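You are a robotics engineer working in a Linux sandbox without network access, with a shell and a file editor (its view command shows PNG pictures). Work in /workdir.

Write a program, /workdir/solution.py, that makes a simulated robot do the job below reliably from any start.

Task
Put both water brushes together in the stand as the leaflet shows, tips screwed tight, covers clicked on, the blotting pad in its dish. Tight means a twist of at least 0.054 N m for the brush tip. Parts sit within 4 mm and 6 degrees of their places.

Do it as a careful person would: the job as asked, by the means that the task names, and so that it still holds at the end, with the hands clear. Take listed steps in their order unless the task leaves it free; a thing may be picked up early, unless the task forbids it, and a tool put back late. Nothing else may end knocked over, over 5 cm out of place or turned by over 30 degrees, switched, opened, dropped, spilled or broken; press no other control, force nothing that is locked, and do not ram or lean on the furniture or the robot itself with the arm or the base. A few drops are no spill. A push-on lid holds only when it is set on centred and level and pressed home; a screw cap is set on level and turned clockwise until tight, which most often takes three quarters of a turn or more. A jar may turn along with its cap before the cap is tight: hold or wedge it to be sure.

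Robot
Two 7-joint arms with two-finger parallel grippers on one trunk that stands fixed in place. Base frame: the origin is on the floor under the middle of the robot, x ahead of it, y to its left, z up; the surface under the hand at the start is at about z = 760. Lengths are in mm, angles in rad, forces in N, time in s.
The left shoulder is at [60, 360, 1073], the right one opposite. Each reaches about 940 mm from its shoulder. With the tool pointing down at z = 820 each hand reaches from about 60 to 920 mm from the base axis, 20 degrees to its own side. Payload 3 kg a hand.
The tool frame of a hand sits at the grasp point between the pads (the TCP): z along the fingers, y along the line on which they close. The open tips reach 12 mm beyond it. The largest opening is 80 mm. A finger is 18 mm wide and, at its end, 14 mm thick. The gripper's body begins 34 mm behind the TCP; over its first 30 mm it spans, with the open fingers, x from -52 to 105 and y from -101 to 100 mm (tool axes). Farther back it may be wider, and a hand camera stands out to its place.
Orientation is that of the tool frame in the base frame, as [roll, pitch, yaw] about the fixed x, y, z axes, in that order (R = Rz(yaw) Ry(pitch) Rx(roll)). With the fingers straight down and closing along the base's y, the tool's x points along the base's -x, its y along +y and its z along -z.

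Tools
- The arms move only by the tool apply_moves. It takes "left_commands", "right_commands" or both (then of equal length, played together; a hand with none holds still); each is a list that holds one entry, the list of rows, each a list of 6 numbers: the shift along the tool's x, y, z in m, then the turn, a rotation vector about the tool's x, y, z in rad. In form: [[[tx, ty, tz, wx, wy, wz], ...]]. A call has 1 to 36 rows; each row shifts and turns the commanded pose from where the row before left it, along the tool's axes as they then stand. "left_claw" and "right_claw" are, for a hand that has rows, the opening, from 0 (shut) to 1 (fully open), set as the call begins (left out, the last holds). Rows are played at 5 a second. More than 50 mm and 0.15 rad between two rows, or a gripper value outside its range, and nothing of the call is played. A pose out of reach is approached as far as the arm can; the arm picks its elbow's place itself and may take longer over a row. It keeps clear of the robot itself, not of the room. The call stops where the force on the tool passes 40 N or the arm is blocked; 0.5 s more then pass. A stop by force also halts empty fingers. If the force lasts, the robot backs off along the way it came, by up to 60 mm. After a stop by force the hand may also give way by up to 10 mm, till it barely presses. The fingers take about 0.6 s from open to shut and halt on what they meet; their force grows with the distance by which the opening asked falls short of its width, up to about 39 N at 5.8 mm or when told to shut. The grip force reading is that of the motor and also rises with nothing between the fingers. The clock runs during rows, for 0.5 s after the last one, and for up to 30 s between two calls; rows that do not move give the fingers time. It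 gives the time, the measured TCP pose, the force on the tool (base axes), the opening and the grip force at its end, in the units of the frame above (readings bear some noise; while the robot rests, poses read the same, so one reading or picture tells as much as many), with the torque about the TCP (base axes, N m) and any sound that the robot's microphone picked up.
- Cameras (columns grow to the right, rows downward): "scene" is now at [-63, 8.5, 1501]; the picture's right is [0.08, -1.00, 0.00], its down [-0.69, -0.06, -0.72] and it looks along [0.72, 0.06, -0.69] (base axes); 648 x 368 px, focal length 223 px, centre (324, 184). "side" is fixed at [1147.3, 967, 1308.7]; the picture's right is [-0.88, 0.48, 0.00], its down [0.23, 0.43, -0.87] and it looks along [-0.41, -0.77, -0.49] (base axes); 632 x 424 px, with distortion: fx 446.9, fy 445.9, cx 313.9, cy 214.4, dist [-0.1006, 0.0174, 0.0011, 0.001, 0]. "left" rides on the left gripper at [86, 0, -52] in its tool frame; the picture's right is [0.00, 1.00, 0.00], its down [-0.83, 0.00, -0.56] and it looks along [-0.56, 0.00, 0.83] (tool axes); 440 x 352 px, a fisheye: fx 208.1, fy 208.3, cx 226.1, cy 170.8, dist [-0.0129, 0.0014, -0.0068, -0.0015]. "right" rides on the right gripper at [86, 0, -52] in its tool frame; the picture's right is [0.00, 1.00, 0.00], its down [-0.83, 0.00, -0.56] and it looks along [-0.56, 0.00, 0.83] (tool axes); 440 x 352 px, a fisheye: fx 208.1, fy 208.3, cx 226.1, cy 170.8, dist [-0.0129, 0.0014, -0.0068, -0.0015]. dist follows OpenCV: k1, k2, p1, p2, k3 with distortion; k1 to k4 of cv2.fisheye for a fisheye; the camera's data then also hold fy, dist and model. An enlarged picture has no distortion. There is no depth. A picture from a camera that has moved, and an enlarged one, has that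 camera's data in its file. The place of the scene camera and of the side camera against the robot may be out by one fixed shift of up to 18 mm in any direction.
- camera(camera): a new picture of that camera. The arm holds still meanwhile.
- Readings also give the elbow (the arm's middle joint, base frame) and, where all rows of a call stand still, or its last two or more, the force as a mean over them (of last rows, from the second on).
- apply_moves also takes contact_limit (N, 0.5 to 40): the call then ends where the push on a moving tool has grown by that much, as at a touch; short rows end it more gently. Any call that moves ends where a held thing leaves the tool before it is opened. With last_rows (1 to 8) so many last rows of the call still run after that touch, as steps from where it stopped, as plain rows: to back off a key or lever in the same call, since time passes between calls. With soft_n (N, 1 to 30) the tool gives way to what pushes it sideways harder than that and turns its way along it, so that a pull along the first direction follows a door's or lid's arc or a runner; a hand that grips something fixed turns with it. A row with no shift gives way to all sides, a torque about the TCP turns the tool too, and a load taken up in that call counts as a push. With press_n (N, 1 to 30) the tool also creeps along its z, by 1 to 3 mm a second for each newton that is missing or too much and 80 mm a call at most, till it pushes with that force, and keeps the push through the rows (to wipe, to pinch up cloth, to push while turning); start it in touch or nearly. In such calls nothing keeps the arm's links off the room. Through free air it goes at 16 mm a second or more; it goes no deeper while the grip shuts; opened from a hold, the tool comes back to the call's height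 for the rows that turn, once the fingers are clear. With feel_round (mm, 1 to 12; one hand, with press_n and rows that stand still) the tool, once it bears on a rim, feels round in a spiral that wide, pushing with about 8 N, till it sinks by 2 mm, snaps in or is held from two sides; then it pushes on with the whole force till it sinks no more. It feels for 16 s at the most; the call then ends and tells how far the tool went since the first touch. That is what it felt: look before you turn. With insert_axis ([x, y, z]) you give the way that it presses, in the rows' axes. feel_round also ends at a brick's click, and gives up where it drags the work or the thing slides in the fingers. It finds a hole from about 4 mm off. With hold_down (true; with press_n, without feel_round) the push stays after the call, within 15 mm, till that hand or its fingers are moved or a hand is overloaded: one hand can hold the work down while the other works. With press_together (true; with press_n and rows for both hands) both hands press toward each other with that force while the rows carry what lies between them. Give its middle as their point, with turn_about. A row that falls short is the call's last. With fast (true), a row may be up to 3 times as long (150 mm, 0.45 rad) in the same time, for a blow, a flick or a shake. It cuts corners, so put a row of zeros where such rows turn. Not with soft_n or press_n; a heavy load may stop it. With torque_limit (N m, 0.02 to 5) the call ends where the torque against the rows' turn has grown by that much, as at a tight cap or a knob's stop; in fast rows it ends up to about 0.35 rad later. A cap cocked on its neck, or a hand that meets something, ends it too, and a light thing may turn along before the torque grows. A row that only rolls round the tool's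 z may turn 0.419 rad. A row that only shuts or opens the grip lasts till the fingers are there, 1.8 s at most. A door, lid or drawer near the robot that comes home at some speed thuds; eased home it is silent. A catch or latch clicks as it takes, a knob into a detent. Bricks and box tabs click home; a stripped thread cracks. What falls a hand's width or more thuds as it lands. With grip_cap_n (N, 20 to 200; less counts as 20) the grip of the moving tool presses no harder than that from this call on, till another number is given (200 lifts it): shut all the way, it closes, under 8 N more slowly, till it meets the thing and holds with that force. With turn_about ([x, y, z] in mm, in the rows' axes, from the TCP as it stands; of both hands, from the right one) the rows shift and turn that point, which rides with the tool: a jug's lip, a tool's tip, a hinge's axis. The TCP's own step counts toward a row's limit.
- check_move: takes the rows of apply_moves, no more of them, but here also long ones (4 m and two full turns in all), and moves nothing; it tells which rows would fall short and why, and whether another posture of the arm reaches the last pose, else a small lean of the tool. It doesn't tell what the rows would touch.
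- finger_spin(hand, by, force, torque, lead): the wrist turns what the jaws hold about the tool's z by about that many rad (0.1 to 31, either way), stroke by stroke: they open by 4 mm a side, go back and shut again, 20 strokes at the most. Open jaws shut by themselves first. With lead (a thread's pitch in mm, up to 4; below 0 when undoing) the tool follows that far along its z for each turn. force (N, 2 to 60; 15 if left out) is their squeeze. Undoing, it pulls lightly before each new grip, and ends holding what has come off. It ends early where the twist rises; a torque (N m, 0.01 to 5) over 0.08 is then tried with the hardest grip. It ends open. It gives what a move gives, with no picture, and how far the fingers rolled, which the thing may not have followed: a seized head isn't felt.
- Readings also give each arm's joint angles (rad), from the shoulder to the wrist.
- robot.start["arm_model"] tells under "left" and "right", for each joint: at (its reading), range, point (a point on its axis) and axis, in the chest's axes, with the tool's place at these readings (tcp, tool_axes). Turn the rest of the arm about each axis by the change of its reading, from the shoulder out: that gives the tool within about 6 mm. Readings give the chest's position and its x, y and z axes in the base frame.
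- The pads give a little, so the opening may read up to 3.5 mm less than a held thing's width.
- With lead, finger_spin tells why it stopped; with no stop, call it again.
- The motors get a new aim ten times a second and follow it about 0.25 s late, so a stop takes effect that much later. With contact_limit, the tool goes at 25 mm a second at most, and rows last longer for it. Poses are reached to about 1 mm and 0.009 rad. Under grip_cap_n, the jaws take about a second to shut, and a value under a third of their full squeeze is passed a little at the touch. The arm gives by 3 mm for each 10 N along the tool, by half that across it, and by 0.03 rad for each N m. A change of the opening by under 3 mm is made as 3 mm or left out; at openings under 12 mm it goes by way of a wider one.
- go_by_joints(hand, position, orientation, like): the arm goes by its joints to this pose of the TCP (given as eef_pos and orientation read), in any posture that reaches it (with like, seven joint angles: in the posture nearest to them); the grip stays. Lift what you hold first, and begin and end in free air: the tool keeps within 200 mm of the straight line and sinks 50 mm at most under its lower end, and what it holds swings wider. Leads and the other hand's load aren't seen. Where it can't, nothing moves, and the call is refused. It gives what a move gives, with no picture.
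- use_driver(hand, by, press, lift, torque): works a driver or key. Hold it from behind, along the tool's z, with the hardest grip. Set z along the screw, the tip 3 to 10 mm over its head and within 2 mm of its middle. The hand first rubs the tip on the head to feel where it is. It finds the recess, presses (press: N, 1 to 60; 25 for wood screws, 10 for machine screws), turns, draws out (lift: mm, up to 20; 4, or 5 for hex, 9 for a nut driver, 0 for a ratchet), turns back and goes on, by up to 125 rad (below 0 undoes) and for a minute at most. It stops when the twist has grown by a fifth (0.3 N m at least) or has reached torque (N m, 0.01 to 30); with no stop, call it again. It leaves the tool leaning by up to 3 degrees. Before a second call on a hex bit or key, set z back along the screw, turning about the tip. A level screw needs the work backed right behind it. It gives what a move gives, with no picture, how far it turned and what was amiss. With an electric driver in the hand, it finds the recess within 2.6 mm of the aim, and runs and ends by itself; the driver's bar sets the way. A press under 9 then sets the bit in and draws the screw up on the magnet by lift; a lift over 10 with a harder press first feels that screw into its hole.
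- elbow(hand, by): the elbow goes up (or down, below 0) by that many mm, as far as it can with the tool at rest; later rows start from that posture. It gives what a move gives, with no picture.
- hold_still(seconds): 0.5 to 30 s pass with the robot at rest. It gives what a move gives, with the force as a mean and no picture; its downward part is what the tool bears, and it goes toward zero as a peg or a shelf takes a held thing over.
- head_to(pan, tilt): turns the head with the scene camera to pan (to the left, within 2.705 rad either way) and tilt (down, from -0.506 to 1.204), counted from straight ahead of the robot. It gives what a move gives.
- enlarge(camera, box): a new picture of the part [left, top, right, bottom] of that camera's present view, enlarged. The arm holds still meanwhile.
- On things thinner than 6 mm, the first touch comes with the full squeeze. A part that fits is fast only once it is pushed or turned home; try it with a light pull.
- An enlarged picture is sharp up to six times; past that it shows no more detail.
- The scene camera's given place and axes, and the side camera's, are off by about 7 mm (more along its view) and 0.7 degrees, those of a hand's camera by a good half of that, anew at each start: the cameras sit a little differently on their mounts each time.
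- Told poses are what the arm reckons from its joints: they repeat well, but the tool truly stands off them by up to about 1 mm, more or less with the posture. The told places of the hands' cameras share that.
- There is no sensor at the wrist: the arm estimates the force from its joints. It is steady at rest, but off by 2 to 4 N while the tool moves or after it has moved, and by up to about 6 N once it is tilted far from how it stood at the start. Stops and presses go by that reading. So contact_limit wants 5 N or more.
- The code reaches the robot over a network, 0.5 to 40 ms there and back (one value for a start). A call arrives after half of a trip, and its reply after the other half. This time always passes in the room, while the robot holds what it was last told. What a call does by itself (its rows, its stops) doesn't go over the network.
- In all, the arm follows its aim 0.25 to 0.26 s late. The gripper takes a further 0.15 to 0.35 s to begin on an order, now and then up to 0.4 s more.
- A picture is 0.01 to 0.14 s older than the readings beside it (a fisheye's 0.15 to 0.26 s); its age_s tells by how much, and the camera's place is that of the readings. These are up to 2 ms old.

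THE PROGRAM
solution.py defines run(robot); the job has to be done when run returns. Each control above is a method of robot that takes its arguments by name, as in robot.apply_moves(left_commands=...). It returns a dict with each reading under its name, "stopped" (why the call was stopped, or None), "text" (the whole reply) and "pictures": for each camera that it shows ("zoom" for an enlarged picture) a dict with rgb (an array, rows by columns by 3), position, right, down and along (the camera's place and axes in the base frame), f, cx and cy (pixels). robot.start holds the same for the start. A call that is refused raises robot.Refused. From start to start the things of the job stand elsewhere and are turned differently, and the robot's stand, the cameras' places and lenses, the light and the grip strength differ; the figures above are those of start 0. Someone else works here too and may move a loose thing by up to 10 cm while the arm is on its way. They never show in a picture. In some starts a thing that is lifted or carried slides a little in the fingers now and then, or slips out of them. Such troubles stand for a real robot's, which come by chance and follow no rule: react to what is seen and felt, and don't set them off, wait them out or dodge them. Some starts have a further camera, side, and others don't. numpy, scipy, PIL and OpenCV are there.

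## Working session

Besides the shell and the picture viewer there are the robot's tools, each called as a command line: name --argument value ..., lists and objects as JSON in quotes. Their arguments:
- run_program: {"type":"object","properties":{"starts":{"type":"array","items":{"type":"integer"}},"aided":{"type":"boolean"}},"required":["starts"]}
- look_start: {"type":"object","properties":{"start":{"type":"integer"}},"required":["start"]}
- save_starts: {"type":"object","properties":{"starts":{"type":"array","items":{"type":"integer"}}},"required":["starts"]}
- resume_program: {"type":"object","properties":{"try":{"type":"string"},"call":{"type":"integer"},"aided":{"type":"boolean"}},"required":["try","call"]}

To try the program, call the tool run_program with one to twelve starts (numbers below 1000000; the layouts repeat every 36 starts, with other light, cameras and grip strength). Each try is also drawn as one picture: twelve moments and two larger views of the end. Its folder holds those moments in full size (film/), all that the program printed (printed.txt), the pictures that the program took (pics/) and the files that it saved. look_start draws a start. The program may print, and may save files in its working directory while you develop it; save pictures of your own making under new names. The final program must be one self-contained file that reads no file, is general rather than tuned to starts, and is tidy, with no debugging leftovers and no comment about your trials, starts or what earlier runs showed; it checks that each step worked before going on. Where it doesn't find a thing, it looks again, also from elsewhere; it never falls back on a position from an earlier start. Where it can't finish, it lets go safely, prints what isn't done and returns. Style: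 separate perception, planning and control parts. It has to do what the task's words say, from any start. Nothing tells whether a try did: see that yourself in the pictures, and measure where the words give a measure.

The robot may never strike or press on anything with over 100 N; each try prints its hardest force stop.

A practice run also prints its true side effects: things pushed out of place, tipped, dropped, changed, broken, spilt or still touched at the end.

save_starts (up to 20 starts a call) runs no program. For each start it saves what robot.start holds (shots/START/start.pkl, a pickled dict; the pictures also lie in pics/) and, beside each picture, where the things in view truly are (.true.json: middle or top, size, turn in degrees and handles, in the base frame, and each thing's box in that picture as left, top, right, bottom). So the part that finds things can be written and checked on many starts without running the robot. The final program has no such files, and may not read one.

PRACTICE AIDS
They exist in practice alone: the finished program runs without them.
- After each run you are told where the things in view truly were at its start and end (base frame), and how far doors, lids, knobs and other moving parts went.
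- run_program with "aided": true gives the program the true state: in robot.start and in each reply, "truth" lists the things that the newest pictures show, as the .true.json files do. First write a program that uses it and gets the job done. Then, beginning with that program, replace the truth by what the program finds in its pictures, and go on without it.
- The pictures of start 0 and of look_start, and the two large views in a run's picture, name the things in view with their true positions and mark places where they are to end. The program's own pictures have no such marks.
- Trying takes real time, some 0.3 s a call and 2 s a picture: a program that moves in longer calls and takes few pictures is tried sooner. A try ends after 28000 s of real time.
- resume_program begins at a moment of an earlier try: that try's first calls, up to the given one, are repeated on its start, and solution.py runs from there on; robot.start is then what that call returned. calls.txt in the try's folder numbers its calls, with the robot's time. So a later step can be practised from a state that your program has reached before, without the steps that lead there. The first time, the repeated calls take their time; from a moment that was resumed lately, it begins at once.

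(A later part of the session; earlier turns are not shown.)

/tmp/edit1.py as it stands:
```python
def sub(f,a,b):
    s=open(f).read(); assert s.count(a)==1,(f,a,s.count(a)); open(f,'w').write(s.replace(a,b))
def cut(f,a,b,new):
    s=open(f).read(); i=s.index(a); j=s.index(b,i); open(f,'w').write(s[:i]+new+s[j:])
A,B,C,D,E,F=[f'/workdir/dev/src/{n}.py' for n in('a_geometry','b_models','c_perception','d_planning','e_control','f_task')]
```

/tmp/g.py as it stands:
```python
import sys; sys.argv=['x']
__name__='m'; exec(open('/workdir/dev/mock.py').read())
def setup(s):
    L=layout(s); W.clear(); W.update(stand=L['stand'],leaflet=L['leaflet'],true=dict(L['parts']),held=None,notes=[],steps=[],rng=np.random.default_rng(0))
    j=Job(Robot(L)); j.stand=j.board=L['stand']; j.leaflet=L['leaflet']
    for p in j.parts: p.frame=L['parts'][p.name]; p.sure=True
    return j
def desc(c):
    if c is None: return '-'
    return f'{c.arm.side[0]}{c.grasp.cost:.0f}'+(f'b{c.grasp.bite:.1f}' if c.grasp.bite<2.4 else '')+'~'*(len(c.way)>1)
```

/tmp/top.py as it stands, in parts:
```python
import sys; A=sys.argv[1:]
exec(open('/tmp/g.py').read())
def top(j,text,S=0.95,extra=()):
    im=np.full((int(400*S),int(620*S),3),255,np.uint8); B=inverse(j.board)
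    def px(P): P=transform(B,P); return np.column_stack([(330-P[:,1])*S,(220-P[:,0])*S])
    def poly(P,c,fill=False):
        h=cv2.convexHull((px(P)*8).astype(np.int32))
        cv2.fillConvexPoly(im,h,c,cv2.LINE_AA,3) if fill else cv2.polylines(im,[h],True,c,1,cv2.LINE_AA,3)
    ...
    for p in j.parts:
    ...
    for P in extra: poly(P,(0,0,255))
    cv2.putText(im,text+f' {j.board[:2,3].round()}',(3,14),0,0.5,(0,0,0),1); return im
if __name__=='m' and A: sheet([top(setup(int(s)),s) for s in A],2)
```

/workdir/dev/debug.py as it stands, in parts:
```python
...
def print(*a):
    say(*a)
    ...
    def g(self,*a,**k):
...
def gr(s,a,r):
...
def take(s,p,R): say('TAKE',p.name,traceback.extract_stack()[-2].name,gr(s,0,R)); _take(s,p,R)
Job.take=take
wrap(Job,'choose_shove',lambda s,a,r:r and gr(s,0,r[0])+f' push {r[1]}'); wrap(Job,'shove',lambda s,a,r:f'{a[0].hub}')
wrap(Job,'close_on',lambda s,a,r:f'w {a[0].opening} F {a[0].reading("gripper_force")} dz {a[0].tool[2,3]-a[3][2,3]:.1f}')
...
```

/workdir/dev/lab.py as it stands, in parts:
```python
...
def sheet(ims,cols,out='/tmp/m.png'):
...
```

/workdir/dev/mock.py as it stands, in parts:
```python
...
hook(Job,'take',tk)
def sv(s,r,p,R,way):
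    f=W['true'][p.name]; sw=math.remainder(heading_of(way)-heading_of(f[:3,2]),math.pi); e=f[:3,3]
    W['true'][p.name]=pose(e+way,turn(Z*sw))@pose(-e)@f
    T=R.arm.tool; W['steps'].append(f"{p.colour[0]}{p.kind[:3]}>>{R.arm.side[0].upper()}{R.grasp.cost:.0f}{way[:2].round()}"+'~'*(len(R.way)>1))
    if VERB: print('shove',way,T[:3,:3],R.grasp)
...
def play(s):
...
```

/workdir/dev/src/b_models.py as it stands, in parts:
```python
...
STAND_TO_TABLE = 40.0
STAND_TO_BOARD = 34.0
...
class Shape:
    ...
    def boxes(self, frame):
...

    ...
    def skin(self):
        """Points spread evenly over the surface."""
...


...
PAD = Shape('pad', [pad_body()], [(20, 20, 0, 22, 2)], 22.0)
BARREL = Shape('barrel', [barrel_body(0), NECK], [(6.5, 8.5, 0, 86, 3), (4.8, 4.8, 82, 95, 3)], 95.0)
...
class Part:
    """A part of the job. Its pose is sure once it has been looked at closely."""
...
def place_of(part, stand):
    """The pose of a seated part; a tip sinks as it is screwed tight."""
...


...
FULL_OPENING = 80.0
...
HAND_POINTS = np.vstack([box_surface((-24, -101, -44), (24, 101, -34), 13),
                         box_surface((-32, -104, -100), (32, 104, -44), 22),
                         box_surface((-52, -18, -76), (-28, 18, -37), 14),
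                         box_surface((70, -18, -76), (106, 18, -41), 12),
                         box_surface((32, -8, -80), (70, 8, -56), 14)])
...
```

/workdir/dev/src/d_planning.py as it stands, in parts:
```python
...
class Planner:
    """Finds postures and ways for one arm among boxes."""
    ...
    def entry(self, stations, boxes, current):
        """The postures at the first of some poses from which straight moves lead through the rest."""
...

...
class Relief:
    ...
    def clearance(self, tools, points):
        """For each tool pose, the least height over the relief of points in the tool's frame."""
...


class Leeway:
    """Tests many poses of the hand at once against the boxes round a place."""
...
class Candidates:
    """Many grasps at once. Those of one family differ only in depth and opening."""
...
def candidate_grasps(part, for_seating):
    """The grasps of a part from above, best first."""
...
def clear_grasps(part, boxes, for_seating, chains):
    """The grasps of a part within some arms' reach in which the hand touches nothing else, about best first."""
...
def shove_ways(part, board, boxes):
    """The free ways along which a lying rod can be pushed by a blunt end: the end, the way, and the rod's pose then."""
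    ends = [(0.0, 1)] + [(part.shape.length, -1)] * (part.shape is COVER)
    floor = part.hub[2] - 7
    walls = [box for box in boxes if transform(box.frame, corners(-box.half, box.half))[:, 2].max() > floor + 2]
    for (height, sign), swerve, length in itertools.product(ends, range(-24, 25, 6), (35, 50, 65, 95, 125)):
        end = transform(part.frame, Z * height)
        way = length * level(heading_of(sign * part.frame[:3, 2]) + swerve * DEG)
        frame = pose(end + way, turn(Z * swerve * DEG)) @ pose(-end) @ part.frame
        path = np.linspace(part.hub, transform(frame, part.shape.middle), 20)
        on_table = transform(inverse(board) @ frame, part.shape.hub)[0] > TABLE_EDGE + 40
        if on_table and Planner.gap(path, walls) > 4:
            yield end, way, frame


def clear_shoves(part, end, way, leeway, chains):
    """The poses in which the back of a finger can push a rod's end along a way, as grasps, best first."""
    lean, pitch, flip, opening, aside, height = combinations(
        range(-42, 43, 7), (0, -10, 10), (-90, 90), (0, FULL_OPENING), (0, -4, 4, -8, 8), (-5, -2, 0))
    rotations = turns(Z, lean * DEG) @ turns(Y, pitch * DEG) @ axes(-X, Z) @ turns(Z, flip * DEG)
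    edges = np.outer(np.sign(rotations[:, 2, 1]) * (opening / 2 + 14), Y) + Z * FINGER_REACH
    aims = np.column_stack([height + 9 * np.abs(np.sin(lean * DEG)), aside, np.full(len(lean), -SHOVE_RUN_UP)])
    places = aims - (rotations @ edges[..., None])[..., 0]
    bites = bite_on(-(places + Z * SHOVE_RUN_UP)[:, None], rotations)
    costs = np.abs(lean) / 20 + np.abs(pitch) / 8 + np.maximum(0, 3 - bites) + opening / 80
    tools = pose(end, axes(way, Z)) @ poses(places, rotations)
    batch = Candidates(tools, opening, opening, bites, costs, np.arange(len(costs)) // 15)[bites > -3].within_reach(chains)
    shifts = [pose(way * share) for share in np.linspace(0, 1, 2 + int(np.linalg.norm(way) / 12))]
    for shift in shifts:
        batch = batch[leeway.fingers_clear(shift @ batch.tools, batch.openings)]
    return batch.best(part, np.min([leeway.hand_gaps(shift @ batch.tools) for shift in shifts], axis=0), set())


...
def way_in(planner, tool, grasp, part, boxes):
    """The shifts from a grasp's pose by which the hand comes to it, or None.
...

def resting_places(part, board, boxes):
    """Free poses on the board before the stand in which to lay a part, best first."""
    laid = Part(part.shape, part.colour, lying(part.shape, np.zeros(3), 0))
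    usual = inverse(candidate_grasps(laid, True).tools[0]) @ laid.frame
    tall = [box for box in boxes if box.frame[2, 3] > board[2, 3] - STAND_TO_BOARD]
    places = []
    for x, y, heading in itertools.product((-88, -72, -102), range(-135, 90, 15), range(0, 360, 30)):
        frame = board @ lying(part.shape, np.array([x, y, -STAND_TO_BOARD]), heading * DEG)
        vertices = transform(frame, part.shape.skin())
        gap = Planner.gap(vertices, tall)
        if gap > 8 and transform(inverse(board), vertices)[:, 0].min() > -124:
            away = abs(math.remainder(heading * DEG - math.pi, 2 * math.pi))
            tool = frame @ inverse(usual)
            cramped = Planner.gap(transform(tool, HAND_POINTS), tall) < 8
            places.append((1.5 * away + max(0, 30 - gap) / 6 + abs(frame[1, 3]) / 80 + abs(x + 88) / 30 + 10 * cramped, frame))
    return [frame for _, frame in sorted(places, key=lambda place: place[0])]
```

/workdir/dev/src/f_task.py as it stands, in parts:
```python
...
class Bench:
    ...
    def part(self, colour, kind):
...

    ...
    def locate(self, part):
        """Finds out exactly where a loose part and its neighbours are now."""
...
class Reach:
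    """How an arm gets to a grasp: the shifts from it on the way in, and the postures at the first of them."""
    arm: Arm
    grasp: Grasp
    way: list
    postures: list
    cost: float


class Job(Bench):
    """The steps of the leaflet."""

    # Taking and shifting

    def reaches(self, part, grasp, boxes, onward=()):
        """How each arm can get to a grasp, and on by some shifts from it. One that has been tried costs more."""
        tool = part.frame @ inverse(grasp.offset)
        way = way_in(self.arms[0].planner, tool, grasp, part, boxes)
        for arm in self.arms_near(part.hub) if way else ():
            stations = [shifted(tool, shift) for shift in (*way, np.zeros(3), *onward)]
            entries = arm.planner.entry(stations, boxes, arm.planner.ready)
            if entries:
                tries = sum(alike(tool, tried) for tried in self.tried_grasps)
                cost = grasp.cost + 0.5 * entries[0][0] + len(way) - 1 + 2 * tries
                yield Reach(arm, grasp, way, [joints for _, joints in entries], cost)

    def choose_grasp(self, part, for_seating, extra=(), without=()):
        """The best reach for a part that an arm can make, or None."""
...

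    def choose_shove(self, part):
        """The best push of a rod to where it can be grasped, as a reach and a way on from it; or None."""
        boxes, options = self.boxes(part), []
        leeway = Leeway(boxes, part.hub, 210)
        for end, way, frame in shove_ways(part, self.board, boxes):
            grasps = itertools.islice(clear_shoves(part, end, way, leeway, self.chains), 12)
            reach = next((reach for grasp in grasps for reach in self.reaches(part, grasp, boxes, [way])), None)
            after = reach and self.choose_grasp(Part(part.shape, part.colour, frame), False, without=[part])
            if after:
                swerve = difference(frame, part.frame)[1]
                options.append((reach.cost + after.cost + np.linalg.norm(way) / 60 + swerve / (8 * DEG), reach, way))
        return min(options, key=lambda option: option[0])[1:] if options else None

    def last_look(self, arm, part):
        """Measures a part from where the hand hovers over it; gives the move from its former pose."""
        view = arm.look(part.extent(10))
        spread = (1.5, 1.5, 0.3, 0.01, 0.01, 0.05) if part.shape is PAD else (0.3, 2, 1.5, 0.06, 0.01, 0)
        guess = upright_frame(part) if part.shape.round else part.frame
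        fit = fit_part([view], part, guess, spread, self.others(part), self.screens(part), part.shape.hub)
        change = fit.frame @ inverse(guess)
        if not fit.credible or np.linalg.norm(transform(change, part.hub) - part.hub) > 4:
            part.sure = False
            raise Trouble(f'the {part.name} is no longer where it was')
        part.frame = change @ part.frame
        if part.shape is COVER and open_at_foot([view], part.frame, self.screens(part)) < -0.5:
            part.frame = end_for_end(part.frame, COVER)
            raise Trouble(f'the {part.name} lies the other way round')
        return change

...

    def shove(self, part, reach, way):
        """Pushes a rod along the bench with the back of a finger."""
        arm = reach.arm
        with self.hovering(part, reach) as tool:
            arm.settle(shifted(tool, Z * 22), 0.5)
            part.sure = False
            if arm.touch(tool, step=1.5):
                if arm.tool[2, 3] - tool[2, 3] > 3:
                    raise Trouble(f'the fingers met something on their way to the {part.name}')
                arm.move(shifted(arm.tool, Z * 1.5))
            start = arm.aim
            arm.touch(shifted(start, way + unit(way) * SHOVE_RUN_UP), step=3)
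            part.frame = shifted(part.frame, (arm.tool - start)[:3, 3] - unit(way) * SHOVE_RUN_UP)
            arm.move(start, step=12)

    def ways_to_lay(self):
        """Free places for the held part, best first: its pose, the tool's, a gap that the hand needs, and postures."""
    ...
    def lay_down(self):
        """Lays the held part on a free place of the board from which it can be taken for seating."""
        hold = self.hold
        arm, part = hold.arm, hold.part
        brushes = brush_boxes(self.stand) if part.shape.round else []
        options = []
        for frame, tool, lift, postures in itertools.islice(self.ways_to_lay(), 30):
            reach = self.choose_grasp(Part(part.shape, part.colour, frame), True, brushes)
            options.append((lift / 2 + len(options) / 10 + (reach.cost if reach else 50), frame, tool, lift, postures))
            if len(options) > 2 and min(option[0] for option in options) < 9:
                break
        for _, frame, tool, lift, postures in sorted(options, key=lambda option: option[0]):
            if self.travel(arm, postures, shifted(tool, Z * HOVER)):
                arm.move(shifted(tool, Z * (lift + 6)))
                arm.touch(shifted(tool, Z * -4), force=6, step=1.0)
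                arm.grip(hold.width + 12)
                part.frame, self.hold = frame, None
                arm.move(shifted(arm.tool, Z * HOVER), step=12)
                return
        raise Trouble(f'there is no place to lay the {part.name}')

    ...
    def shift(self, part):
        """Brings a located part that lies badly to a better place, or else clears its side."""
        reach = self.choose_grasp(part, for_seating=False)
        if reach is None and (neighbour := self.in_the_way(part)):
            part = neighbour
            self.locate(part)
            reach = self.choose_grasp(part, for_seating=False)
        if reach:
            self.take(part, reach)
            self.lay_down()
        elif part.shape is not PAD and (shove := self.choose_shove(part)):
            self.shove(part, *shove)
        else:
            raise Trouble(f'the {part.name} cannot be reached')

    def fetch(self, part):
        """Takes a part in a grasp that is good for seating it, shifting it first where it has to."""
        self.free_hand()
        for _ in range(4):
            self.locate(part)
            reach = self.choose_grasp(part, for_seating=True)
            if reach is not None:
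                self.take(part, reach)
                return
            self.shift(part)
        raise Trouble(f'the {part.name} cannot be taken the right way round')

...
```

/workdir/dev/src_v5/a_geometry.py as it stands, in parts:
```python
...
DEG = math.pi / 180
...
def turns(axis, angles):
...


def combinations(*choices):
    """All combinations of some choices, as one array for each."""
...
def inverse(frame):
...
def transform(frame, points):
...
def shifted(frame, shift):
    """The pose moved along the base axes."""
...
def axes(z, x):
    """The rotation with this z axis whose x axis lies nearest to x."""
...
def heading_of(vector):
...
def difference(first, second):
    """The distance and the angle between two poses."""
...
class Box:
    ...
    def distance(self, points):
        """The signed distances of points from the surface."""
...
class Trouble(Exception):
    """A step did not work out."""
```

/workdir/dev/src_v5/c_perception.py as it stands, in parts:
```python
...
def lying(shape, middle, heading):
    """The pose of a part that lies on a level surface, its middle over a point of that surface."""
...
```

```bash
cd /workdir; export OMP_NUM_THREADS=1 OPENBLAS_NUM_THREADS=1; cat > /tmp/s.py <<'E'
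import sys; A=sys.argv[1:]
exec(open('/tmp/g.py').read())
j=setup(21); p=j.parts[3]
if A[0]=='s':
  for q in j.parts[:3]: q.seated=True; q.frame=place_of(q,j.stand)
B=j.boxes(p); lw=Leeway(B,p.hub,210)
for end,way,frame in shove_ways(p,j.board,B):
    G=list(clear_shoves(p,end,way,lw,j.chains))
    R=[(k,r) for k,g in enumerate(G[:30]) for r in j.reaches(p,g,B,[way])][:1]
    wi=sum(way_in(j.arms[0].planner,p.frame@inverse(g.offset),g,p,B) is not None for g in G[:30])
    print(A[0],way[:2].round(),transform(inverse(j.board)@frame,p.shape.hub)[:2].round(),len(G),wi,[(k,desc(r),r.grasp.opening,(p.frame@inverse(r.grasp.offset))[:3,2]) for k,r in R],desc(j.choose_grasp(Part(p.shape,p.colour,frame),False,without=[p])),flush=True)
E
(timeout 560 python3 /tmp/s.py s > /tmp/m0.txt 2>&1) & timeout 560 python3 /tmp/s.py n > /tmp/m1.txt 2>&1; wait; cat /tmp/m0.txt /tmp/m1.txt | sed 's/np.float64//g; s/np.int64//g; s/array//g'
```

```text
s [-33.  13.] [-103.  233.] 1 0 [] -
s [-47.  18.] [-117.  238.] 0 0 [] -
s [-34.   9.] [-104.  228.] 2 2 [(1, 'l10b-2.6~', (80.0), ([ 0.15,  0.55, -0.82]))] -
s [-48.  13.] [-119.  232.] 0 0 [] -
s [-35.   5.] [-106.  223.] 3 2 [(0, 'l7b-0.3~', (80.0), ([ 0.09,  0.57, -0.82]))] -
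s [-49.   8.] [-120.  225.] 1 0 [] -
s [-35.   2.] [-106.  217.] 7 5 [(0, 'l5~', (80.0), ([ 0.02,  0.47, -0.88]))] -
s [-50.   3.] [-121.  218.] 2 1 [(1, 'l10b-2.6', (80.0), ([ 0.02,  0.36, -0.93]))] -
s [-65.   3.] [-136.  219.] 0 0 [] -
s [-35.  -2.] [-106.  212.] 10 4 [(0, 'l4~', (80.0), ([-0.02,  0.47, -0.88]))] -
s [-50.  -3.] [-121.  211.] 3 0 [] -
s [-65.  -3.] [-136.  211.] 0 0 [] -
s [-35.  -5.] [-106.  207.] 11 3 [(1, 'l4b1.8~', (80.0), ([-0.04,  0.24, -0.97]))] -
s [-49.  -8.] [-120.  205.] 5 2 [] r21b0.7~
s [-64. -10.] [-135.  202.] 0 0 [] r5
n [-33.  13.] [-103.  233.] 0 0 [] -
n [-47.  18.] [-117.  238.] 0 0 [] -
n [-34.   9.] [-104.  228.] 0 0 [] -
n [-48.  13.] [-119.  232.] 0 0 [] -
n [-35.   5.] [-106.  223.] 1 1 [(0, 'l10b-2.0~', (80.0), ([ 0.07,  0.46, -0.88]))] -
n [-49.   8.] [-120.  225.] 1 1 [(0, 'l10b-2.0~', (80.0), ([ 0.07,  0.46, -0.88]))] -
n [-35.   2.] [-106.  217.] 4 4 [(0, 'l7b-0.1~', (80.0), ([ 0.02,  0.47, -0.88]))] -
n [-50.   3.] [-121.  218.] 1 1 [(0, 'l10b-1.2~', (80.0), ([ 0.19,  0.34, -0.92]))] -
n [-65.   3.] [-136.  219.] 0 0 [] -
n [-35.  -2.] [-106.  212.] 7 7 [(0, 'l5b1.7~', (80.0), ([-0.02,  0.36, -0.93]))] -
n [-50.  -3.] [-121.  211.] 1 1 [(0, 'l8b-2.1~', (80.0), ([-0.01,  0.24, -0.97]))] -
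n [-65.  -3.] [-136.  211.] 0 0 [] -
n [-35.  -5.] [-106.  207.] 6 5 [(1, 'l5b1.7~', (80.0), ([-0.06,  0.35, -0.93]))] -
n [-49.  -8.] [-120.  205.] 2 2 [] r21b0.7~
n [-64. -10.] [-135.  202.] 0 0 [] r5
```

```bash
cd /workdir; export OMP_NUM_THREADS=1 OPENBLAS_NUM_THREADS=1; cat > /tmp/e10.py <<'E'
exec(open('/tmp/edit1.py').read())
sub(D,'''    lean, pitch, flip, opening, aside, height = combinations(
        range(-42, 43, 7), (0, -10, 10), (-90, 90), (0, FULL_OPENING), (0, -4, 4, -8, 8), (-5, -2, 0))
    rotations = turns(Z, lean * DEG) @ turns(Y, pitch * DEG) @ axes(-X, Z) @ turns(Z, flip * DEG)
''','''    skew, lean, pitch, flip, opening, aside, height = combinations(
        (0, -12, 12), range(-42, 43, 7), (0, -10, 10), (-90, 90), (0, FULL_OPENING), (0, -4, 4, -8, 8), (-5, -2, 0))
    rotations = turns(X, skew * DEG) @ turns(Z, lean * DEG) @ turns(Y, pitch * DEG) @ axes(-X, Z) @ turns(Z, flip * DEG)
''')
sub(D,"costs = np.abs(lean) / 20 + np.abs(pitch) / 8 + np.maximum","costs = np.abs(lean) / 20 + (np.abs(pitch) + np.abs(skew)) / 8 + np.maximum")
E
python3 /tmp/e10.py; (timeout 560 python3 /tmp/s.py s > /tmp/m0.txt 2>&1) & timeout 560 python3 /tmp/s.py n > /tmp/m1.txt 2>&1; wait; cat /tmp/m0.txt /tmp/m1.txt | sed 's/np.float64//g; s/np.int64//g; s/array//g' | grep -v ' -$'
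```

```text
s [-49.  -8.] [-120.  205.] 10 6 [(6, 'l9b0.7~', (80.0), ([-0.  ,  0.49, -0.87]))] r21b0.7~
s [-64. -10.] [-135.  202.] 1 0 [] r5
n [-49.  -8.] [-120.  205.] 3 3 [(2, 'l11b-2.5~', (80.0), ([ 0.02,  0.36, -0.93]))] r21b0.7~
n [-64. -10.] [-135.  202.] 0 0 [] r5
```

```bash
cd /workdir; export OMP_NUM_THREADS=1 OPENBLAS_NUM_THREADS=1; cat > /tmp/s2.py <<'E'
import sys; A=sys.argv[1:]
exec(open('/tmp/g.py').read())
j=setup(21); p=j.parts[3]
for q in j.parts[:3]: q.seated=True; q.frame=place_of(q,j.stand)
B=j.boxes(p); lw=Leeway(B,p.hub,210)
ways=list(shove_ways(p,j.board,B)); end,way,frame=ways[-1]
keep={}
_b=Candidates.best
def best(s,part,gaps,seen): keep['b']=s; keep['g']=gaps; return _b(s,part,gaps,seen)
Candidates.best=best
list(clear_shoves(p,end,way,lw,j.chains)); b,g=keep['b'],keep['g']
print(len(g))
for k in np.argsort(-g)[:14]:
    T=b.tools[k]; o=[]
    for sh in (0,1):
        P=transform(shifted(T,way*sh),HAND_POINTS); d=np.array([x.distance(P) for x in lw.roofs]); i,n=np.unravel_index(d.argmin(),d.shape)
        u=lw.under_hand.clearance(shifted(T,way*sh)[None],HAND_POINTS)[0]
        o.append(f'roof{i} {d.min():.0f} at {HAND_POINTS[n].round()} under {u:.0f}')
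    print(f'{g[k]:.1f} open {b.openings[k]:.0f} bite {b.bites[k]:.1f}',T[:3,2],T[:3,0],o)
print(HAND_POINTS.min(0),HAND_POINTS.max(0))
E
python3 /tmp/s2.py; ls runs/034_start21/film | head -20
```

```text
3962
3.4 open 80 bite -2.5 [ 0.02  0.36 -0.93] [-0.05 -0.93 -0.36] ['roof0 5 at [-32. 104. -44.] under 3', 'roof0 9 at [-52.  18. -63.] under 8']
3.0 open 80 bite -1.9 [-0.07  0.46 -0.88] [ 0.14 -0.87 -0.47] ['roof0 15 at [-32. 104. -44.] under 6', 'roof0 3 at [-52.  18. -63.] under 6']
3.0 open 80 bite -0.1 [-0.07  0.46 -0.88] [ 0.14 -0.87 -0.47] ['roof0 15 at [-32. 104. -44.] under 4', 'roof0 3 at [-52.  18. -63.] under 4']
1.4 open 80 bite 2.6 [-0.07  0.46 -0.88] [ 0.14 -0.87 -0.47] ['roof0 15 at [-32. 104. -44.] under 1', 'roof0 3 at [-52.  18. -63.] under 1']
0.8 open 80 bite -2.1 [ 0.01  0.24 -0.97] [-0.05 -0.97 -0.24] ['roof0 1 at [-32. 104. -44.] under 17', 'roof0 4 at [-52.  18. -76.] under 20']
0.7 open 80 bite 1.7 [-0.06  0.35 -0.93] [ 0.15 -0.92 -0.36] ['roof0 11 at [-32. 104. -44.] under 11', 'roof0 1 at [-52.  18. -76.] under 15']
0.7 open 80 bite -2.6 [-0.06  0.35 -0.93] [ 0.15 -0.92 -0.36] ['roof0 15 at [-32. 104. -44.] under 3', 'roof0 1 at [-52.  18. -63.] under 18']
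0.6 open 80 bite -2.4 [ 0.19  0.34 -0.92] [-0.05 -0.93 -0.36] ['roof0 1 at [-32. 104. -44.] under 12', 'roof0 4 at [-52.  18. -50.] under 20']
0.6 open 80 bite -1.1 [ 0.02  0.36 -0.93] [-0.05 -0.93 -0.36] ['roof0 1 at [-32. 104. -44.] under 3', 'roof0 6 at [-52.  18. -63.] under 8']
0.5 open 80 bite 2.3 [-0.07  0.46 -0.88] [ 0.14 -0.87 -0.47] ['roof0 11 at [-32. 104. -44.] under 1', 'roof0 1 at [-52.  18. -63.] under 1']
0.2 open 80 bite -2.0 [-0.07  0.46 -0.88] [ 0.14 -0.87 -0.47] ['roof0 19 at [-32. 104. -44.] under 0', 'roof0 5 at [-52.  18. -50.] under 4']
0.2 open 80 bite -2.0 [-0.17  0.44 -0.88] [ 0.32 -0.82 -0.47] ['roof0 26 at [-32.  83. -44.] under 4', 'roof0 0 at [-52.  18. -63.] under 4']
0.1 open 80 bite -1.1 [-0.06  0.35 -0.93] [ 0.15 -0.92 -0.36] ['roof0 11 at [-32. 104. -44.] under 14', 'roof0 0 at [-52.  18. -63.] under 18']
-0.5 open 80 bite -2.0 [ 0.2   0.45 -0.87] [-0.05 -0.88 -0.47] ['roof0 -1 at [-32. 104. -44.] under 0', 'roof0 3 at [-52.  18. -37.] under 5']
[ -52. -104. -100.] [106. 104. -34.]
00_0s.png
01_46s.png
02_116s.png
03_186s.png
04_358s.png
05_549s.png
06_764s.png
07_942s.png
08_1288s.png
09_1583s.png
10_2050s.png
11_2268s.png
```

View /workdir/runs/034_start21/film.png

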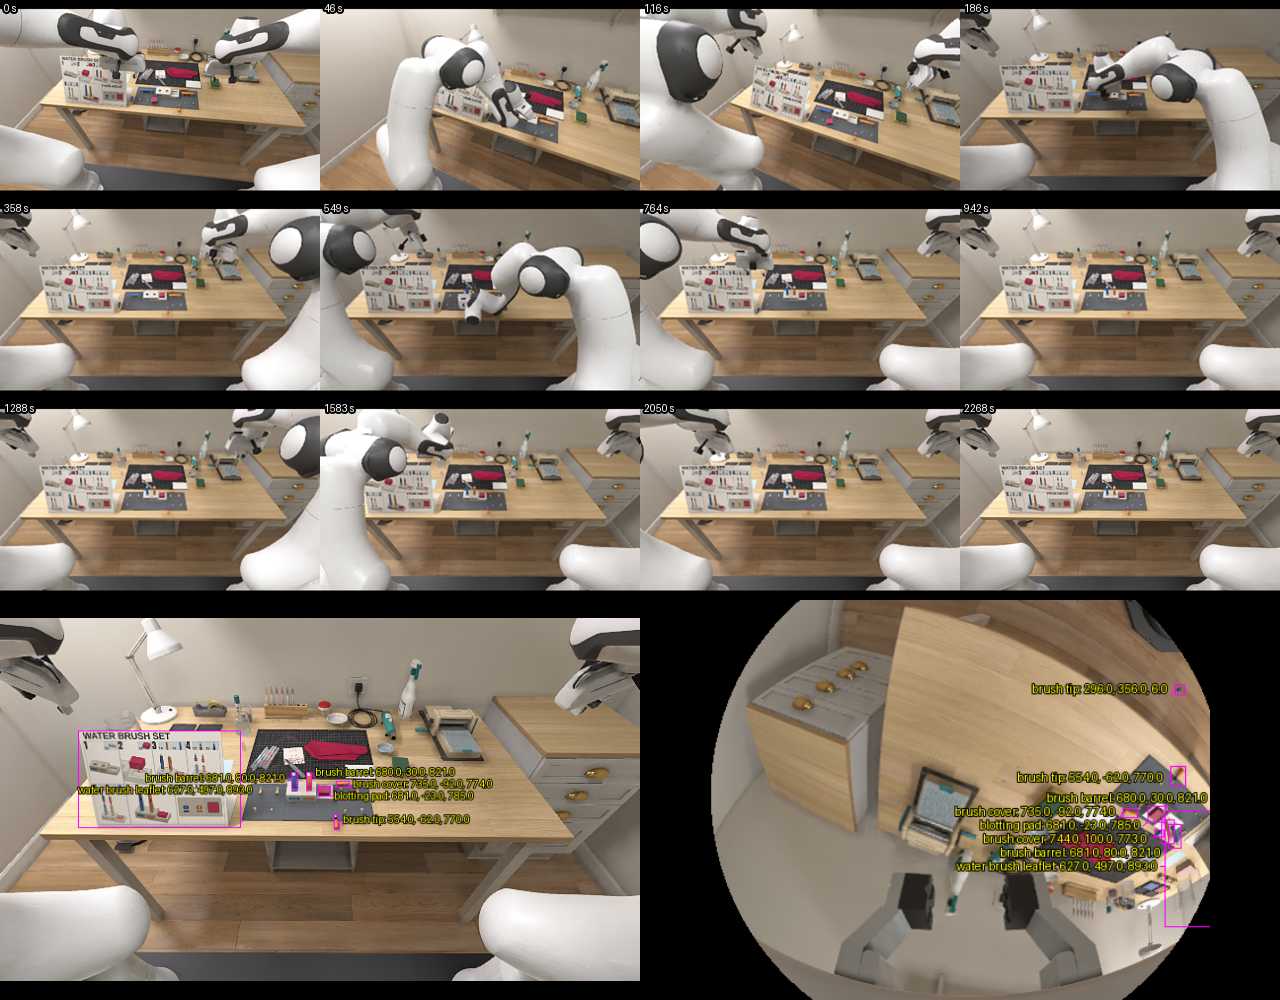

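```bash
cd /workdir; export OMP_NUM_THREADS=1 OPENBLAS_NUM_THREADS=1; cat > /tmp/e11.py <<'E'
exec(open('/tmp/edit1.py').read())
sub(D,'''    skew, lean, pitch, flip, opening, aside, height = combinations(
        (0, -12, 12), range(-42, 43, 7), (0, -10, 10), (-90, 90), (0, FULL_OPENING), (0, -4, 4, -8, 8), (-5, -2, 0))
    rotations = turns(X, skew * DEG) @ turns(Z, lean * DEG) @ turns(Y, pitch * DEG) @ axes(-X, Z) @ turns(Z, flip * DEG)
''','''    lean, pitch, flip, opening, aside, height = combinations(
        range(-42, 43, 7), (0, -10, 10), (-90, 90), (0, FULL_OPENING), (0, -4, 4, -8, 8), (-5, -2, 0))
    rotations = turns(Z, lean * DEG) @ turns(Y, pitch * DEG) @ axes(-X, Z) @ turns(Z, flip * DEG)
''')
sub(D,"(np.abs(pitch) + np.abs(skew)) / 8","np.abs(pitch) / 8")
sub(D,'(35, 50, 65, 95, 125)):','(20, 30, 45, 63, 95, 125)):')
cut(F,'    def choose_shove(','    def last_look(','''    def choose_shove(self, part):
        """The best push of a rod to where it can be grasped, or half of the way there; or None."""
        boxes, options = self.boxes(part), []
        leeway = Leeway(boxes, part.hub, 210)
        for end, way, frame in shove_ways(part, self.board, boxes):
            for share in (1, 0.5):
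                grasps = itertools.islice(clear_shoves(part, end, way * share, leeway, self.chains), 12)
                reach = next((reach for grasp in grasps for reach in self.reaches(part, grasp, boxes, way * share)), None)
                if reach:
                    after = self.choose_grasp(Part(part.shape, part.colour, frame), False, without=[part])
                    if after:
                        effort = np.linalg.norm(way) / 60 + difference(frame, part.frame)[1] / (8 * DEG) + 4 / share
                        options.append(replace(reach, cost=0.4 * reach.cost + effort + after.cost))
                    break
        return min(options, key=lambda option: option.cost, default=None)

''')
sub(F,'''    def reaches(self, part, grasp, boxes, onward=()):
        """How each arm can get to a grasp, and on by some shifts from it. One that has been tried costs more."""
''','''    def reaches(self, part, grasp, boxes, push=None):
        """How each arm can get to a grasp, and on from it by a push. One that has been tried costs more."""
''')
sub(F,'''            stations = [shifted(tool, shift) for shift in (*way, np.zeros(3), *onward)]
            entries = arm.planner.entry(stations, boxes, arm.planner.ready)
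''','''            stations = [*(shifted(tool, shift) for shift in way), tool] + ([] if push is None else [shifted(tool, push)])
            entries = arm.planner.entry(stations, boxes, arm.planner.ready)
''')
sub(F,"yield Reach(arm, grasp, way, [joints for _, joints in entries], cost)","yield Reach(arm, grasp, way, [joints for _, joints in entries], cost, push)")
sub(F,'''    """How an arm gets to a grasp: the shifts from it on the way in, and the postures at the first of them."""
    arm: Arm
    grasp: Grasp
    way: list
    postures: list
    cost: float
''','''    """How an arm gets to a grasp: the shifts from it on the way in, and the postures at the first of them.

    With a push, the fingers do not close but move the part that far.
    """
    arm: Arm
    grasp: Grasp
    way: list
    postures: list
    cost: float
    push: np.ndarray = None
''')
sub(F,'''    def shove(self, part, reach, way):
        """Pushes a rod along the bench with the back of a finger."""
        arm = reach.arm
''','''    def shove(self, part, reach):
        """Pushes a rod along the bench with the back of a finger."""
        arm, way = reach.arm, reach.push
''')
cut(F,'''        if reach:
            self.take(part, reach)
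            self.lay_down()''','    def fetch(','''        shove = self.choose_shove(part) if part.shape is not PAD and (reach is None or reach.cost > 14) else None
        if shove and (reach is None or shove.cost < reach.cost):
            self.shove(part, shove)
        elif reach:
            self.take(part, reach)
            self.lay_down()
        else:
            raise Trouble(f'the {part.name} cannot be reached')

''')
sub('/workdir/dev/mock.py',"def sv(s,r,p,R,way):\n","def sv(s,r,p,R):\n    way=R.push\n")
sub('/workdir/dev/debug.py',"r and gr(s,0,r[0])+f' push {r[1]}'","r and gr(s,0,r)+f' push {r.push}'")
E
python3 /tmp/e11.py; (for k in 0 1 2; do timeout 500 python3 dev/mock.py -seed $k 21; done) > /tmp/m0.txt 2>&1 & (timeout 570 python3 dev/mock.py 3 13 1 4) > /tmp/m1.txt 2>&1; wait; cat /tmp/m0.txt /tmp/m1.txt
```

```text
21  cpu 101 sw 577 mpadR0 bbarL0 obarR0 btip>>L4[-31.  -5.]~ btip>>L3[-14.  -4.]~ btip>>L7[-20.  -1.]~ btip*L5 btipR1 otipR0 bcov*L1 bcovR1 ocovR2 | blue tip cannot be taken the right way round. Done.
21  cpu 105 sw 561 mpadR0 bbarL0 obarR0 btip>>L4[-31.  -5.]~ btip>>L3[-15.  -4.]~ btip>>L10[-20.  -1.]~ btip*L9b2.2 btipR1 otipR0 bcov*L1 bcovR0 ocovR2 | blue tip cannot be taken the right way round. Done.
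21  cpu 103 sw 578 mpadR0 bbarL0 obarR0 btip>>L4[-31.  -5.]~ btip>>L3[-14.  -4.]~ btip>>L6[-20.  -1.]~ btip*L5 btipR1 otipR0 bcov*L1 bcovR1 ocovR2 | blue tip cannot be taken the right way round. Done.
3  cpu 23 sw 502 mpadL2 btip>>L11[-8. 95.] btip*L9b2.1 bbarL0 obarR0 btipR1 otipL4 bcovL1 ocovL3 | Done.
13  cpu 27 sw 654 mpadR0 bbar*L-0 otip*L17b0.9 bbarR3 obarR0 btip*L9 btipR1 otipL1 bcovR1 ocovR1 | orange tip cannot be reached. blue tip cannot be reached. x2 Done.
1  cpu 69 sw 842 mpadR0 bcov*L21b0.8 bbar*L-0 bbar*R2 bbar*R2 bbar*R2 bbar*R2 bbar*R2 bbar*R2 bbar*R2 bbar*R2 bbar*R0 bbar*R2 bbar*R2 bbar*R2 bbar>>R7[ 38. -87.] bbarR4 obar*R2 | blue barrel cannot be taken the right way round. x3 Setback: there is no place to lay the orange barrel. x2 orange barrel cannot be reached. x12 Giving up: the orange barrel cannot be reached. Not done: orange barrel, blue tip, orange tip, blue cover, orange cover.
4  cpu 42 sw 591 mpadR0 btip>>L4[-19.  23.] bbarL1 obarR0 btip*R1~ btipR1 otipL1 bcovR1 ocov*R3 ocovL1 | Done.
```

```bash
cd /workdir; export OMP_NUM_THREADS=1 OPENBLAS_NUM_THREADS=1; cat > /tmp/s3.py <<'E'
import sys; A=sys.argv[1:]
src=open('/tmp/top.py').read().replace("if __name__=='m' and A:","if 0:"); exec(src)
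import builtins,os
_ld=Job.lay_down
def ld(s):
    P=builtins.print; part=s.hold.part
    if part.name==A[1]:
        B=inverse(s.board); pl=resting_places(part,s.board,s.boxes()); P(len(pl)); ex=[]
        for f in pl[:40]:
            r=s.choose_grasp(Part(part.shape,part.colour,f),True); P(transform(B@f,part.shape.middle)[:2].round(),round(heading_of(f[:3,2])/DEG),desc(r),end='; ')
        P()
        for f,t,l,q in itertools.islice(s.ways_to_lay(),30):
            r=s.choose_grasp(Part(part.shape,part.colour,f),True); P(transform(B@f,part.shape.middle)[:2].round(),round(heading_of(f[:3,2])/DEG),l,desc(r),end='; '); ex.append(transform(f,part.shape.skin()))
        sheet([top(s,'',1.4,ex[:3])],1); sys.stdout.flush(); os._exit(0)
    _ld(s)
Job.lay_down=ld
play(int(A[0]))
E
python3 /tmp/s3.py 1 'blue barrel'
```

```text
1
[-72. -45.] -60 -; 
[-72. -45.] -60 6 -; [-72. -45.] -60 12 -; [-72. -45.] -60 20 -; 
```

View /tmp/m.png

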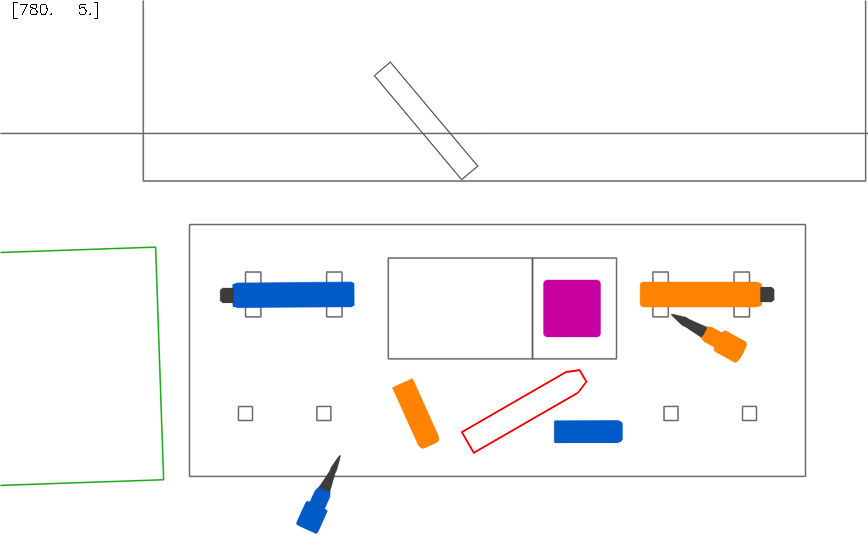

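```bash
cd /workdir; export OMP_NUM_THREADS=1 OPENBLAS_NUM_THREADS=1; cat > /tmp/e12.py <<'E'
exec(open('/tmp/edit1.py').read())
s=open(D).read(); i=s.index('def resting_places(')
open(D,'w').write(s[:i]+'''def resting_places(part, board, boxes):
    """Free poses in which to lay a part, on the board's front or on the table to its right, best first."""
    laid = Part(part.shape, part.colour, lying(part.shape, np.zeros(3), 0))
    usual = inverse(candidate_grasps(laid, True).tools[0]) @ laid.frame
    tall = [box for box in boxes if box.frame[2, 3] > board[2, 3] - STAND_TO_BOARD]
    spots = [*itertools.product((-88, -72, -96, -104), range(-210, 130, 12), [-STAND_TO_BOARD]),
             *itertools.product((-110, -70, -30), (-305,), [-STAND_TO_TABLE])]
    places = []
    for spot, heading in itertools.product(spots, np.arange(0, 360, 30) * DEG):
        local = lying(part.shape, np.array(spot), heading)
        frame, skin = board @ local, transform(local, part.shape.skin())
        overhang = np.max((-120, -245) - skin[:, :2]) * (spot[2] == -STAND_TO_BOARD)
        gap = Planner.gap(transform(board, skin), tall)
        if gap > 8 and overhang < (30 if part.shape is BARREL else 4):
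            cramped = Planner.gap(transform(frame @ inverse(usual), HAND_POINTS), tall) < 8
            places.append((1.5 * abs(heading - math.pi) + max(0, 30 - gap) / 6 + abs(frame[1, 3]) / 80
                           + abs(spot[0] + 88) / 30 + 10 * cramped, frame))
    return [frame for _, frame in sorted(places, key=lambda place: place[0])]


''')
sub(F,'''        for _ in range(4):
            self.locate(part)
            reach = self.choose_grasp(part, for_seating=True)''','''        for _ in range(6):
            self.locate(part)
            reach = self.choose_grasp(part, for_seating=True)''')
sub(F,'"""Lays the held part on a free place of the board from','"""Lays the held part on a free place from')
E
python3 /tmp/e12.py; (timeout 570 python3 dev/mock.py $(seq 0 2 35) > /tmp/m0.txt) & timeout 570 python3 dev/mock.py $(seq 1 2 19) $(seq 23 2 35) > /tmp/m1.txt; wait; sort -n /tmp/m0.txt /tmp/m1.txt
```

```text
0  cpu 19 sw 530 mpadL0 bbarL0 obarR0 btip*R6 btipR1 otipR2 bcov*L5 bcovR1 ocovR1 | Done.
1  cpu 42 sw 580 mpadR0 bcov*L21b0.8 bbar*L-0 bbarR2 obar*R2 obarR1 btipL0 otip*R4 otipL1 bcovR1 ocovL1 | Done.
2  cpu 16 sw 496 mpadR0 bbarL0 obar*R6 obarL1 btipL3 otip*L6 otipL1 bcovR2 ocovR1 | Done.
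3  cpu 23 sw 509 mpadL2 btip>>L11[-8. 95.] btip*L9b2.1 bbarL0 obarR0 btipR1 otipL4 bcovL1 ocovL3 | Done.
4  cpu 44 sw 596 mpadR0 btip>>L4[-19.  23.] bbarL1 obarR0 btip*R1~ btipR1 otipL1 bcovR1 ocov*R3 ocovL1 | Done.
5  cpu 18 sw 516 mpadR0 bcov*R11 bbar*L0 bbarR1 obarR0 btipL3 otipR2 bcovR1 ocovR1 | no watcher magenta pad Done.
6  cpu 17 sw 509 mpadR0 bbarL3 obarR0 btip*L10~ btipR1 otipR0 bcovL3 ocov*R2 ocovL1 | Done.
7  cpu 18 sw 476 mpadR0 bbarL0 obarR0 btip*L2 btipR1 otipR5 bcovR1 ocovR1 | Done.
8  cpu 14 sw 454 mpadR0 bbarL3 obarR0 btipL0 otipR7 bcovL1 ocovL3 | Done.
9  cpu 17 sw 457 mpadR0 bbarL1 obarR0 btipL4 otipR4 bcov*L5~ bcovR1 ocovR1 | Done.
10  cpu 15 sw 443 mpadR1 bbarL1 obarR0 btipR0 otip*R5 otipL1 bcovL2 ocovL0 | Done.
11  cpu 15 sw 467 mpadR0 bbarL0 obarR0 btip*R4 btipR1 otipR4 bcovL1 ocovR1 | Done.
12  cpu 16 sw 473 mpadR0 bbar*L-0 bbarR2 obarR0 btipL7 otipL0 bcovL0 ocovR1 | Done.
13  cpu 27 sw 652 mpadR0 bbar*L-0 otip*L17b0.9 bbarR3 obarR0 btip*L9 btipR1 otipL1 bcovR1 ocovR1 | orange tip cannot be reached. blue tip cannot be reached. x2 Done.
14  cpu 13 sw 434 mpadR0 bbarL0 obarR0 btipL5 otipR1 bcovL1 ocovL1 | Done.
15  cpu 21 sw 466 mpadR0 bcov*R3 bbarL3 obarR0 btip*L3 btipR1 otipR1 bcovL1 ocovR1 | no watcher magenta pad Done.
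16  cpu 10 sw 439 mpadR3 bbarL0 obarR0 btipL1 otipL0 bcovR1 ocovR1 | Done.
17  cpu 14 sw 464 mpadL0 bbarL0 obarR0 btipL1 otipR2 bcov*L5~ bcovR1 ocovR1 | Done.
18  cpu 15 sw 536 mpadR0 bbarL1 obarR1 btipR1 otip*R6 otipL1 bcovL2 ocovL1 | Done.
19  cpu 13 sw 480 mpadR0 bbarL0 obarR0 btipL0 otip*R1 otipR1 bcovL2 ocovR1 | Done.
20  cpu 13 sw 504 mpadR0 otip*L3 bbarL3 obarR0 btipL3 otipR1 bcovL4 ocovR0 | no watcher magenta pad Done.
22  cpu 10 sw 445 mpadR0 bbarL1 obarR0 btipL1 otipR0 bcovL3 ocovR1 | Done.
23  cpu 13 sw 480 mpadL0 bbarL0 obarR0 btip*L5 btipR1 otipL5 bcovL5 ocovR3 | Done.
24  cpu 18 sw 508 mpadL0 otip>>R8[-19.  -8.] ocov*L9 bbarL0 obarR0 btipR1 otipR1 bcovR1 ocovR1 | Done.
25  cpu 16 sw 538 mpadL2 otip*L6 bbarL0 obar*R7 obarL2 btipR3 otipL1 bcovR0 ocovR1 | Done.
26  cpu 13 sw 501 mpadR0 bbarL1 obarR1 btip*R4 btipL1 otipL2 bcovL2 ocovR1 | Done.
27  cpu 14 sw 477 mpad*L2~ mpadR0 bbarL0 obarR0 btipL1 otip*R3 otipR1 bcovR0 ocovR5 | Done.
28  cpu 14 sw 491 mpadR1 btip*L7 bbarL0 obarR0 btipL1 otipR0 bcov*L6 bcovR1 ocovR2 | Done.
29  cpu 11 sw 466 mpadR0 bcov*L7 bbarL0 obarR0 btipR3 otipL2 bcovR1 ocovR2 | Done.
30  cpu 18 sw 598 mpadR0 otip*L7 bbarL2 obarR5 btipR2 otipL1 bcov*L3 bcovL1 ocov*R0 ocovL1 | Done.
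31  cpu 20 sw 511 mpadR1 otip*L8b2.2 bbarL0 obarR0 btip*L4~ btipR1 otipR1 bcov*L3~ bcovR1 ocovR1 | Done.
32  cpu 11 sw 381 mpadR0 bbarL1 obarR0 btipL4 otipR1 bcovL4 ocovR2 | Done.
33  cpu 17 sw 510 mpadR0 bbarL3 obarR0 btipR5 otipL0 bcov*L7 bcovR1 ocov*R6 ocovR1 | Done.
34  cpu 15 sw 527 mpadR0 bbar*L1 bbarR4 obarR0 btipL2 otipL2 bcovL0 ocovL2 | Done.
35  cpu 18 sw 530 mpadR0 bbar*L-0 bbarR2 obarR0 btipL4 otip*L7 otipR1 bcovR0 ocovR1 | Done.
```

```bash
cd /workdir; export OMP_NUM_THREADS=1 OPENBLAS_NUM_THREADS=1; cat > /tmp/s.py <<'E'
import sys; A=sys.argv[1:]
exec(open('/tmp/g.py').read())
j=setup(13); k=int(A[0]); p=j.parts[k]; o=j.parts[7-k]
j.parts[0].seated=True; j.parts[0].frame=place_of(j.parts[0],j.stand); j.parts[1].frame=None
B=j.boxes(p); lw=Leeway(B,p.hub,210); print(p.name,desc(j.choose_grasp(p,False)),len(list(clear_grasps(p,B,False,j.chains))))
keep=p.frame
for end,way,frame in shove_ways(p,j.board,B):
    G=list(clear_shoves(p,end,way,lw,j.chains))
    R=[(k,r) for k,g in enumerate(G[:12]) for r in j.reaches(p,g,B,way)][:1]
    p.frame=frame; a=desc(j.choose_grasp(p,False)); b=desc(j.choose_grasp(o,False)); p.frame=keep
    print(way[:2].round(),transform(inverse(j.board)@frame,p.shape.hub)[:2].round(),len(G),[(k,desc(r),r.grasp.opening,(p.frame@inverse(r.grasp.offset))[:3,2]) for k,r in R],a,b,flush=True)
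E
(timeout 560 python3 /tmp/s.py 3 > /tmp/m0.txt 2>&1) & timeout 560 python3 /tmp/s.py 4 > /tmp/m1.txt 2>&1; wait; cat /tmp/m0.txt /tmp/m1.txt | sed 's/np.float64//g; s/np.int64//g; s/array//g' | head -50; grep -E "TAKE|Setback|close_on" runs/034_start13/trace.txt | cut -c1-150 | head -22
```

```text
blue tip - 0
[-5. 19.] [78. 64.] 0 [] l11b1.4 r7b2.1
[-8. 29.] [76. 74.] 0 [] l9b1.4 r7b2.1
[-12.  43.] [72. 88.] 0 [] l9b1.4 r7b2.1
[-7. 19.] [75. 63.] 0 [] l10b1.4 r7b2.1
[-11.  28.] [71. 72.] 0 [] l9b1.4 r7b2.1
[-9. 18.] [71. 61.] 0 [] l11b1.4 r7b2.1
orange tip - 0
[-10.  17.] [70. 30.] 5 [(0, 'r2b1.0', (0.0), ([-0.,  0., -1.]))] - -
[125 150s] TAKE magenta pad fetch right bite 10.0 off [-0.  -0.  24.5] toolz [ 0. -0. -1.] open 54 cost 0.0/1.1 way [ 0.  0. 45.]
[145 180s] close_on right magenta pad w 39.3 F 24.6 dz 0.8 
[261 324s] Setback: the orange tip cannot be reached.
[316 398s] TAKE blue barrel shift left bite 8.0 off [ 4. -0. 44.] toolz [-1.  0. -0.] open 27 cost -0.1/0.3 way [ 0.  0. 45.]
[331 421s] close_on left blue barrel w 16.3 F 28.0 dz -0.9 
[376 481s] Setback: the blue tip cannot be reached.
[406 523s] Setback: the blue tip cannot be reached.
[434 562s] Setback: the orange tip cannot be reached.
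[463 603s] TAKE orange tip shift left bite 0.6 off [12.64  0.03 14.85] toolz [-0.93 -0.   -0.36] open 20 cost 19.3/19.9 way [ 0.  0. 45.]
[477 624s] close_on left orange tip w 14.7 F 27.4 dz -0.5 
[559 737s] TAKE blue barrel fetch right bite 2.7 off [ 9.07 -0.   58.26] toolz [-0.97 -0.   -0.24] open 27 cost 3.8/4.7 way [ 0.  0. 45.]
[576 762s] close_on right blue barrel w 16.1 F 28.1 dz 0.0 
[654 860s] TAKE orange barrel fetch right bite 9.0 off [ 1.94 -0.   50.48] toolz [-0.97  0.   -0.24] open 27 cost 0.1/1.2 way [ 0.  0. 45.]
[664 874s] close_on right orange barrel w 16.3 F 27.8 dz 0.4 
[735 965s] TAKE blue tip shift left bite 3.3 off [ 9.22 -0.64 10.96] toolz [-0.99  0.07 -0.1 ] open 40 cost 7.1/8.1 way [ 0.  0. 45.]
[746 982s] close_on left blue tip w 15.2 F 28.2 dz 0.5 
[783 1031s] TAKE blue tip fetch right bite 6.5 off [ 5.46  0.   10.67] toolz [-0.99 -0.   -0.12] open 26 cost 0.4/1.3 way [ 0.  0. 45.]
[798 1053s] close_on right blue tip w 15.4 F 28.4 dz 0.6 
[897 1274s] TAKE orange tip fetch left bite 6.5 off [ 5.46  0.01 10.67] toolz [-0.99 -0.   -0.12] open 26 cost 0.4/1.4 way [ 0.  0. 45.]
[916 1300s] close_on left orange tip w 15.2 F 27.8 dz 0.4 
[1011 1546s] TAKE blue cover fetch right bite 4.4 off [ 7.34 -0.   27.83] toolz [-0.97  0.   -0.24] open 25 cost 1.0/1.8 way [ 0.  0. 45.]
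[1022 1562s] close_on right blue cover w 14.0 F 28.0 dz 0.2 
```

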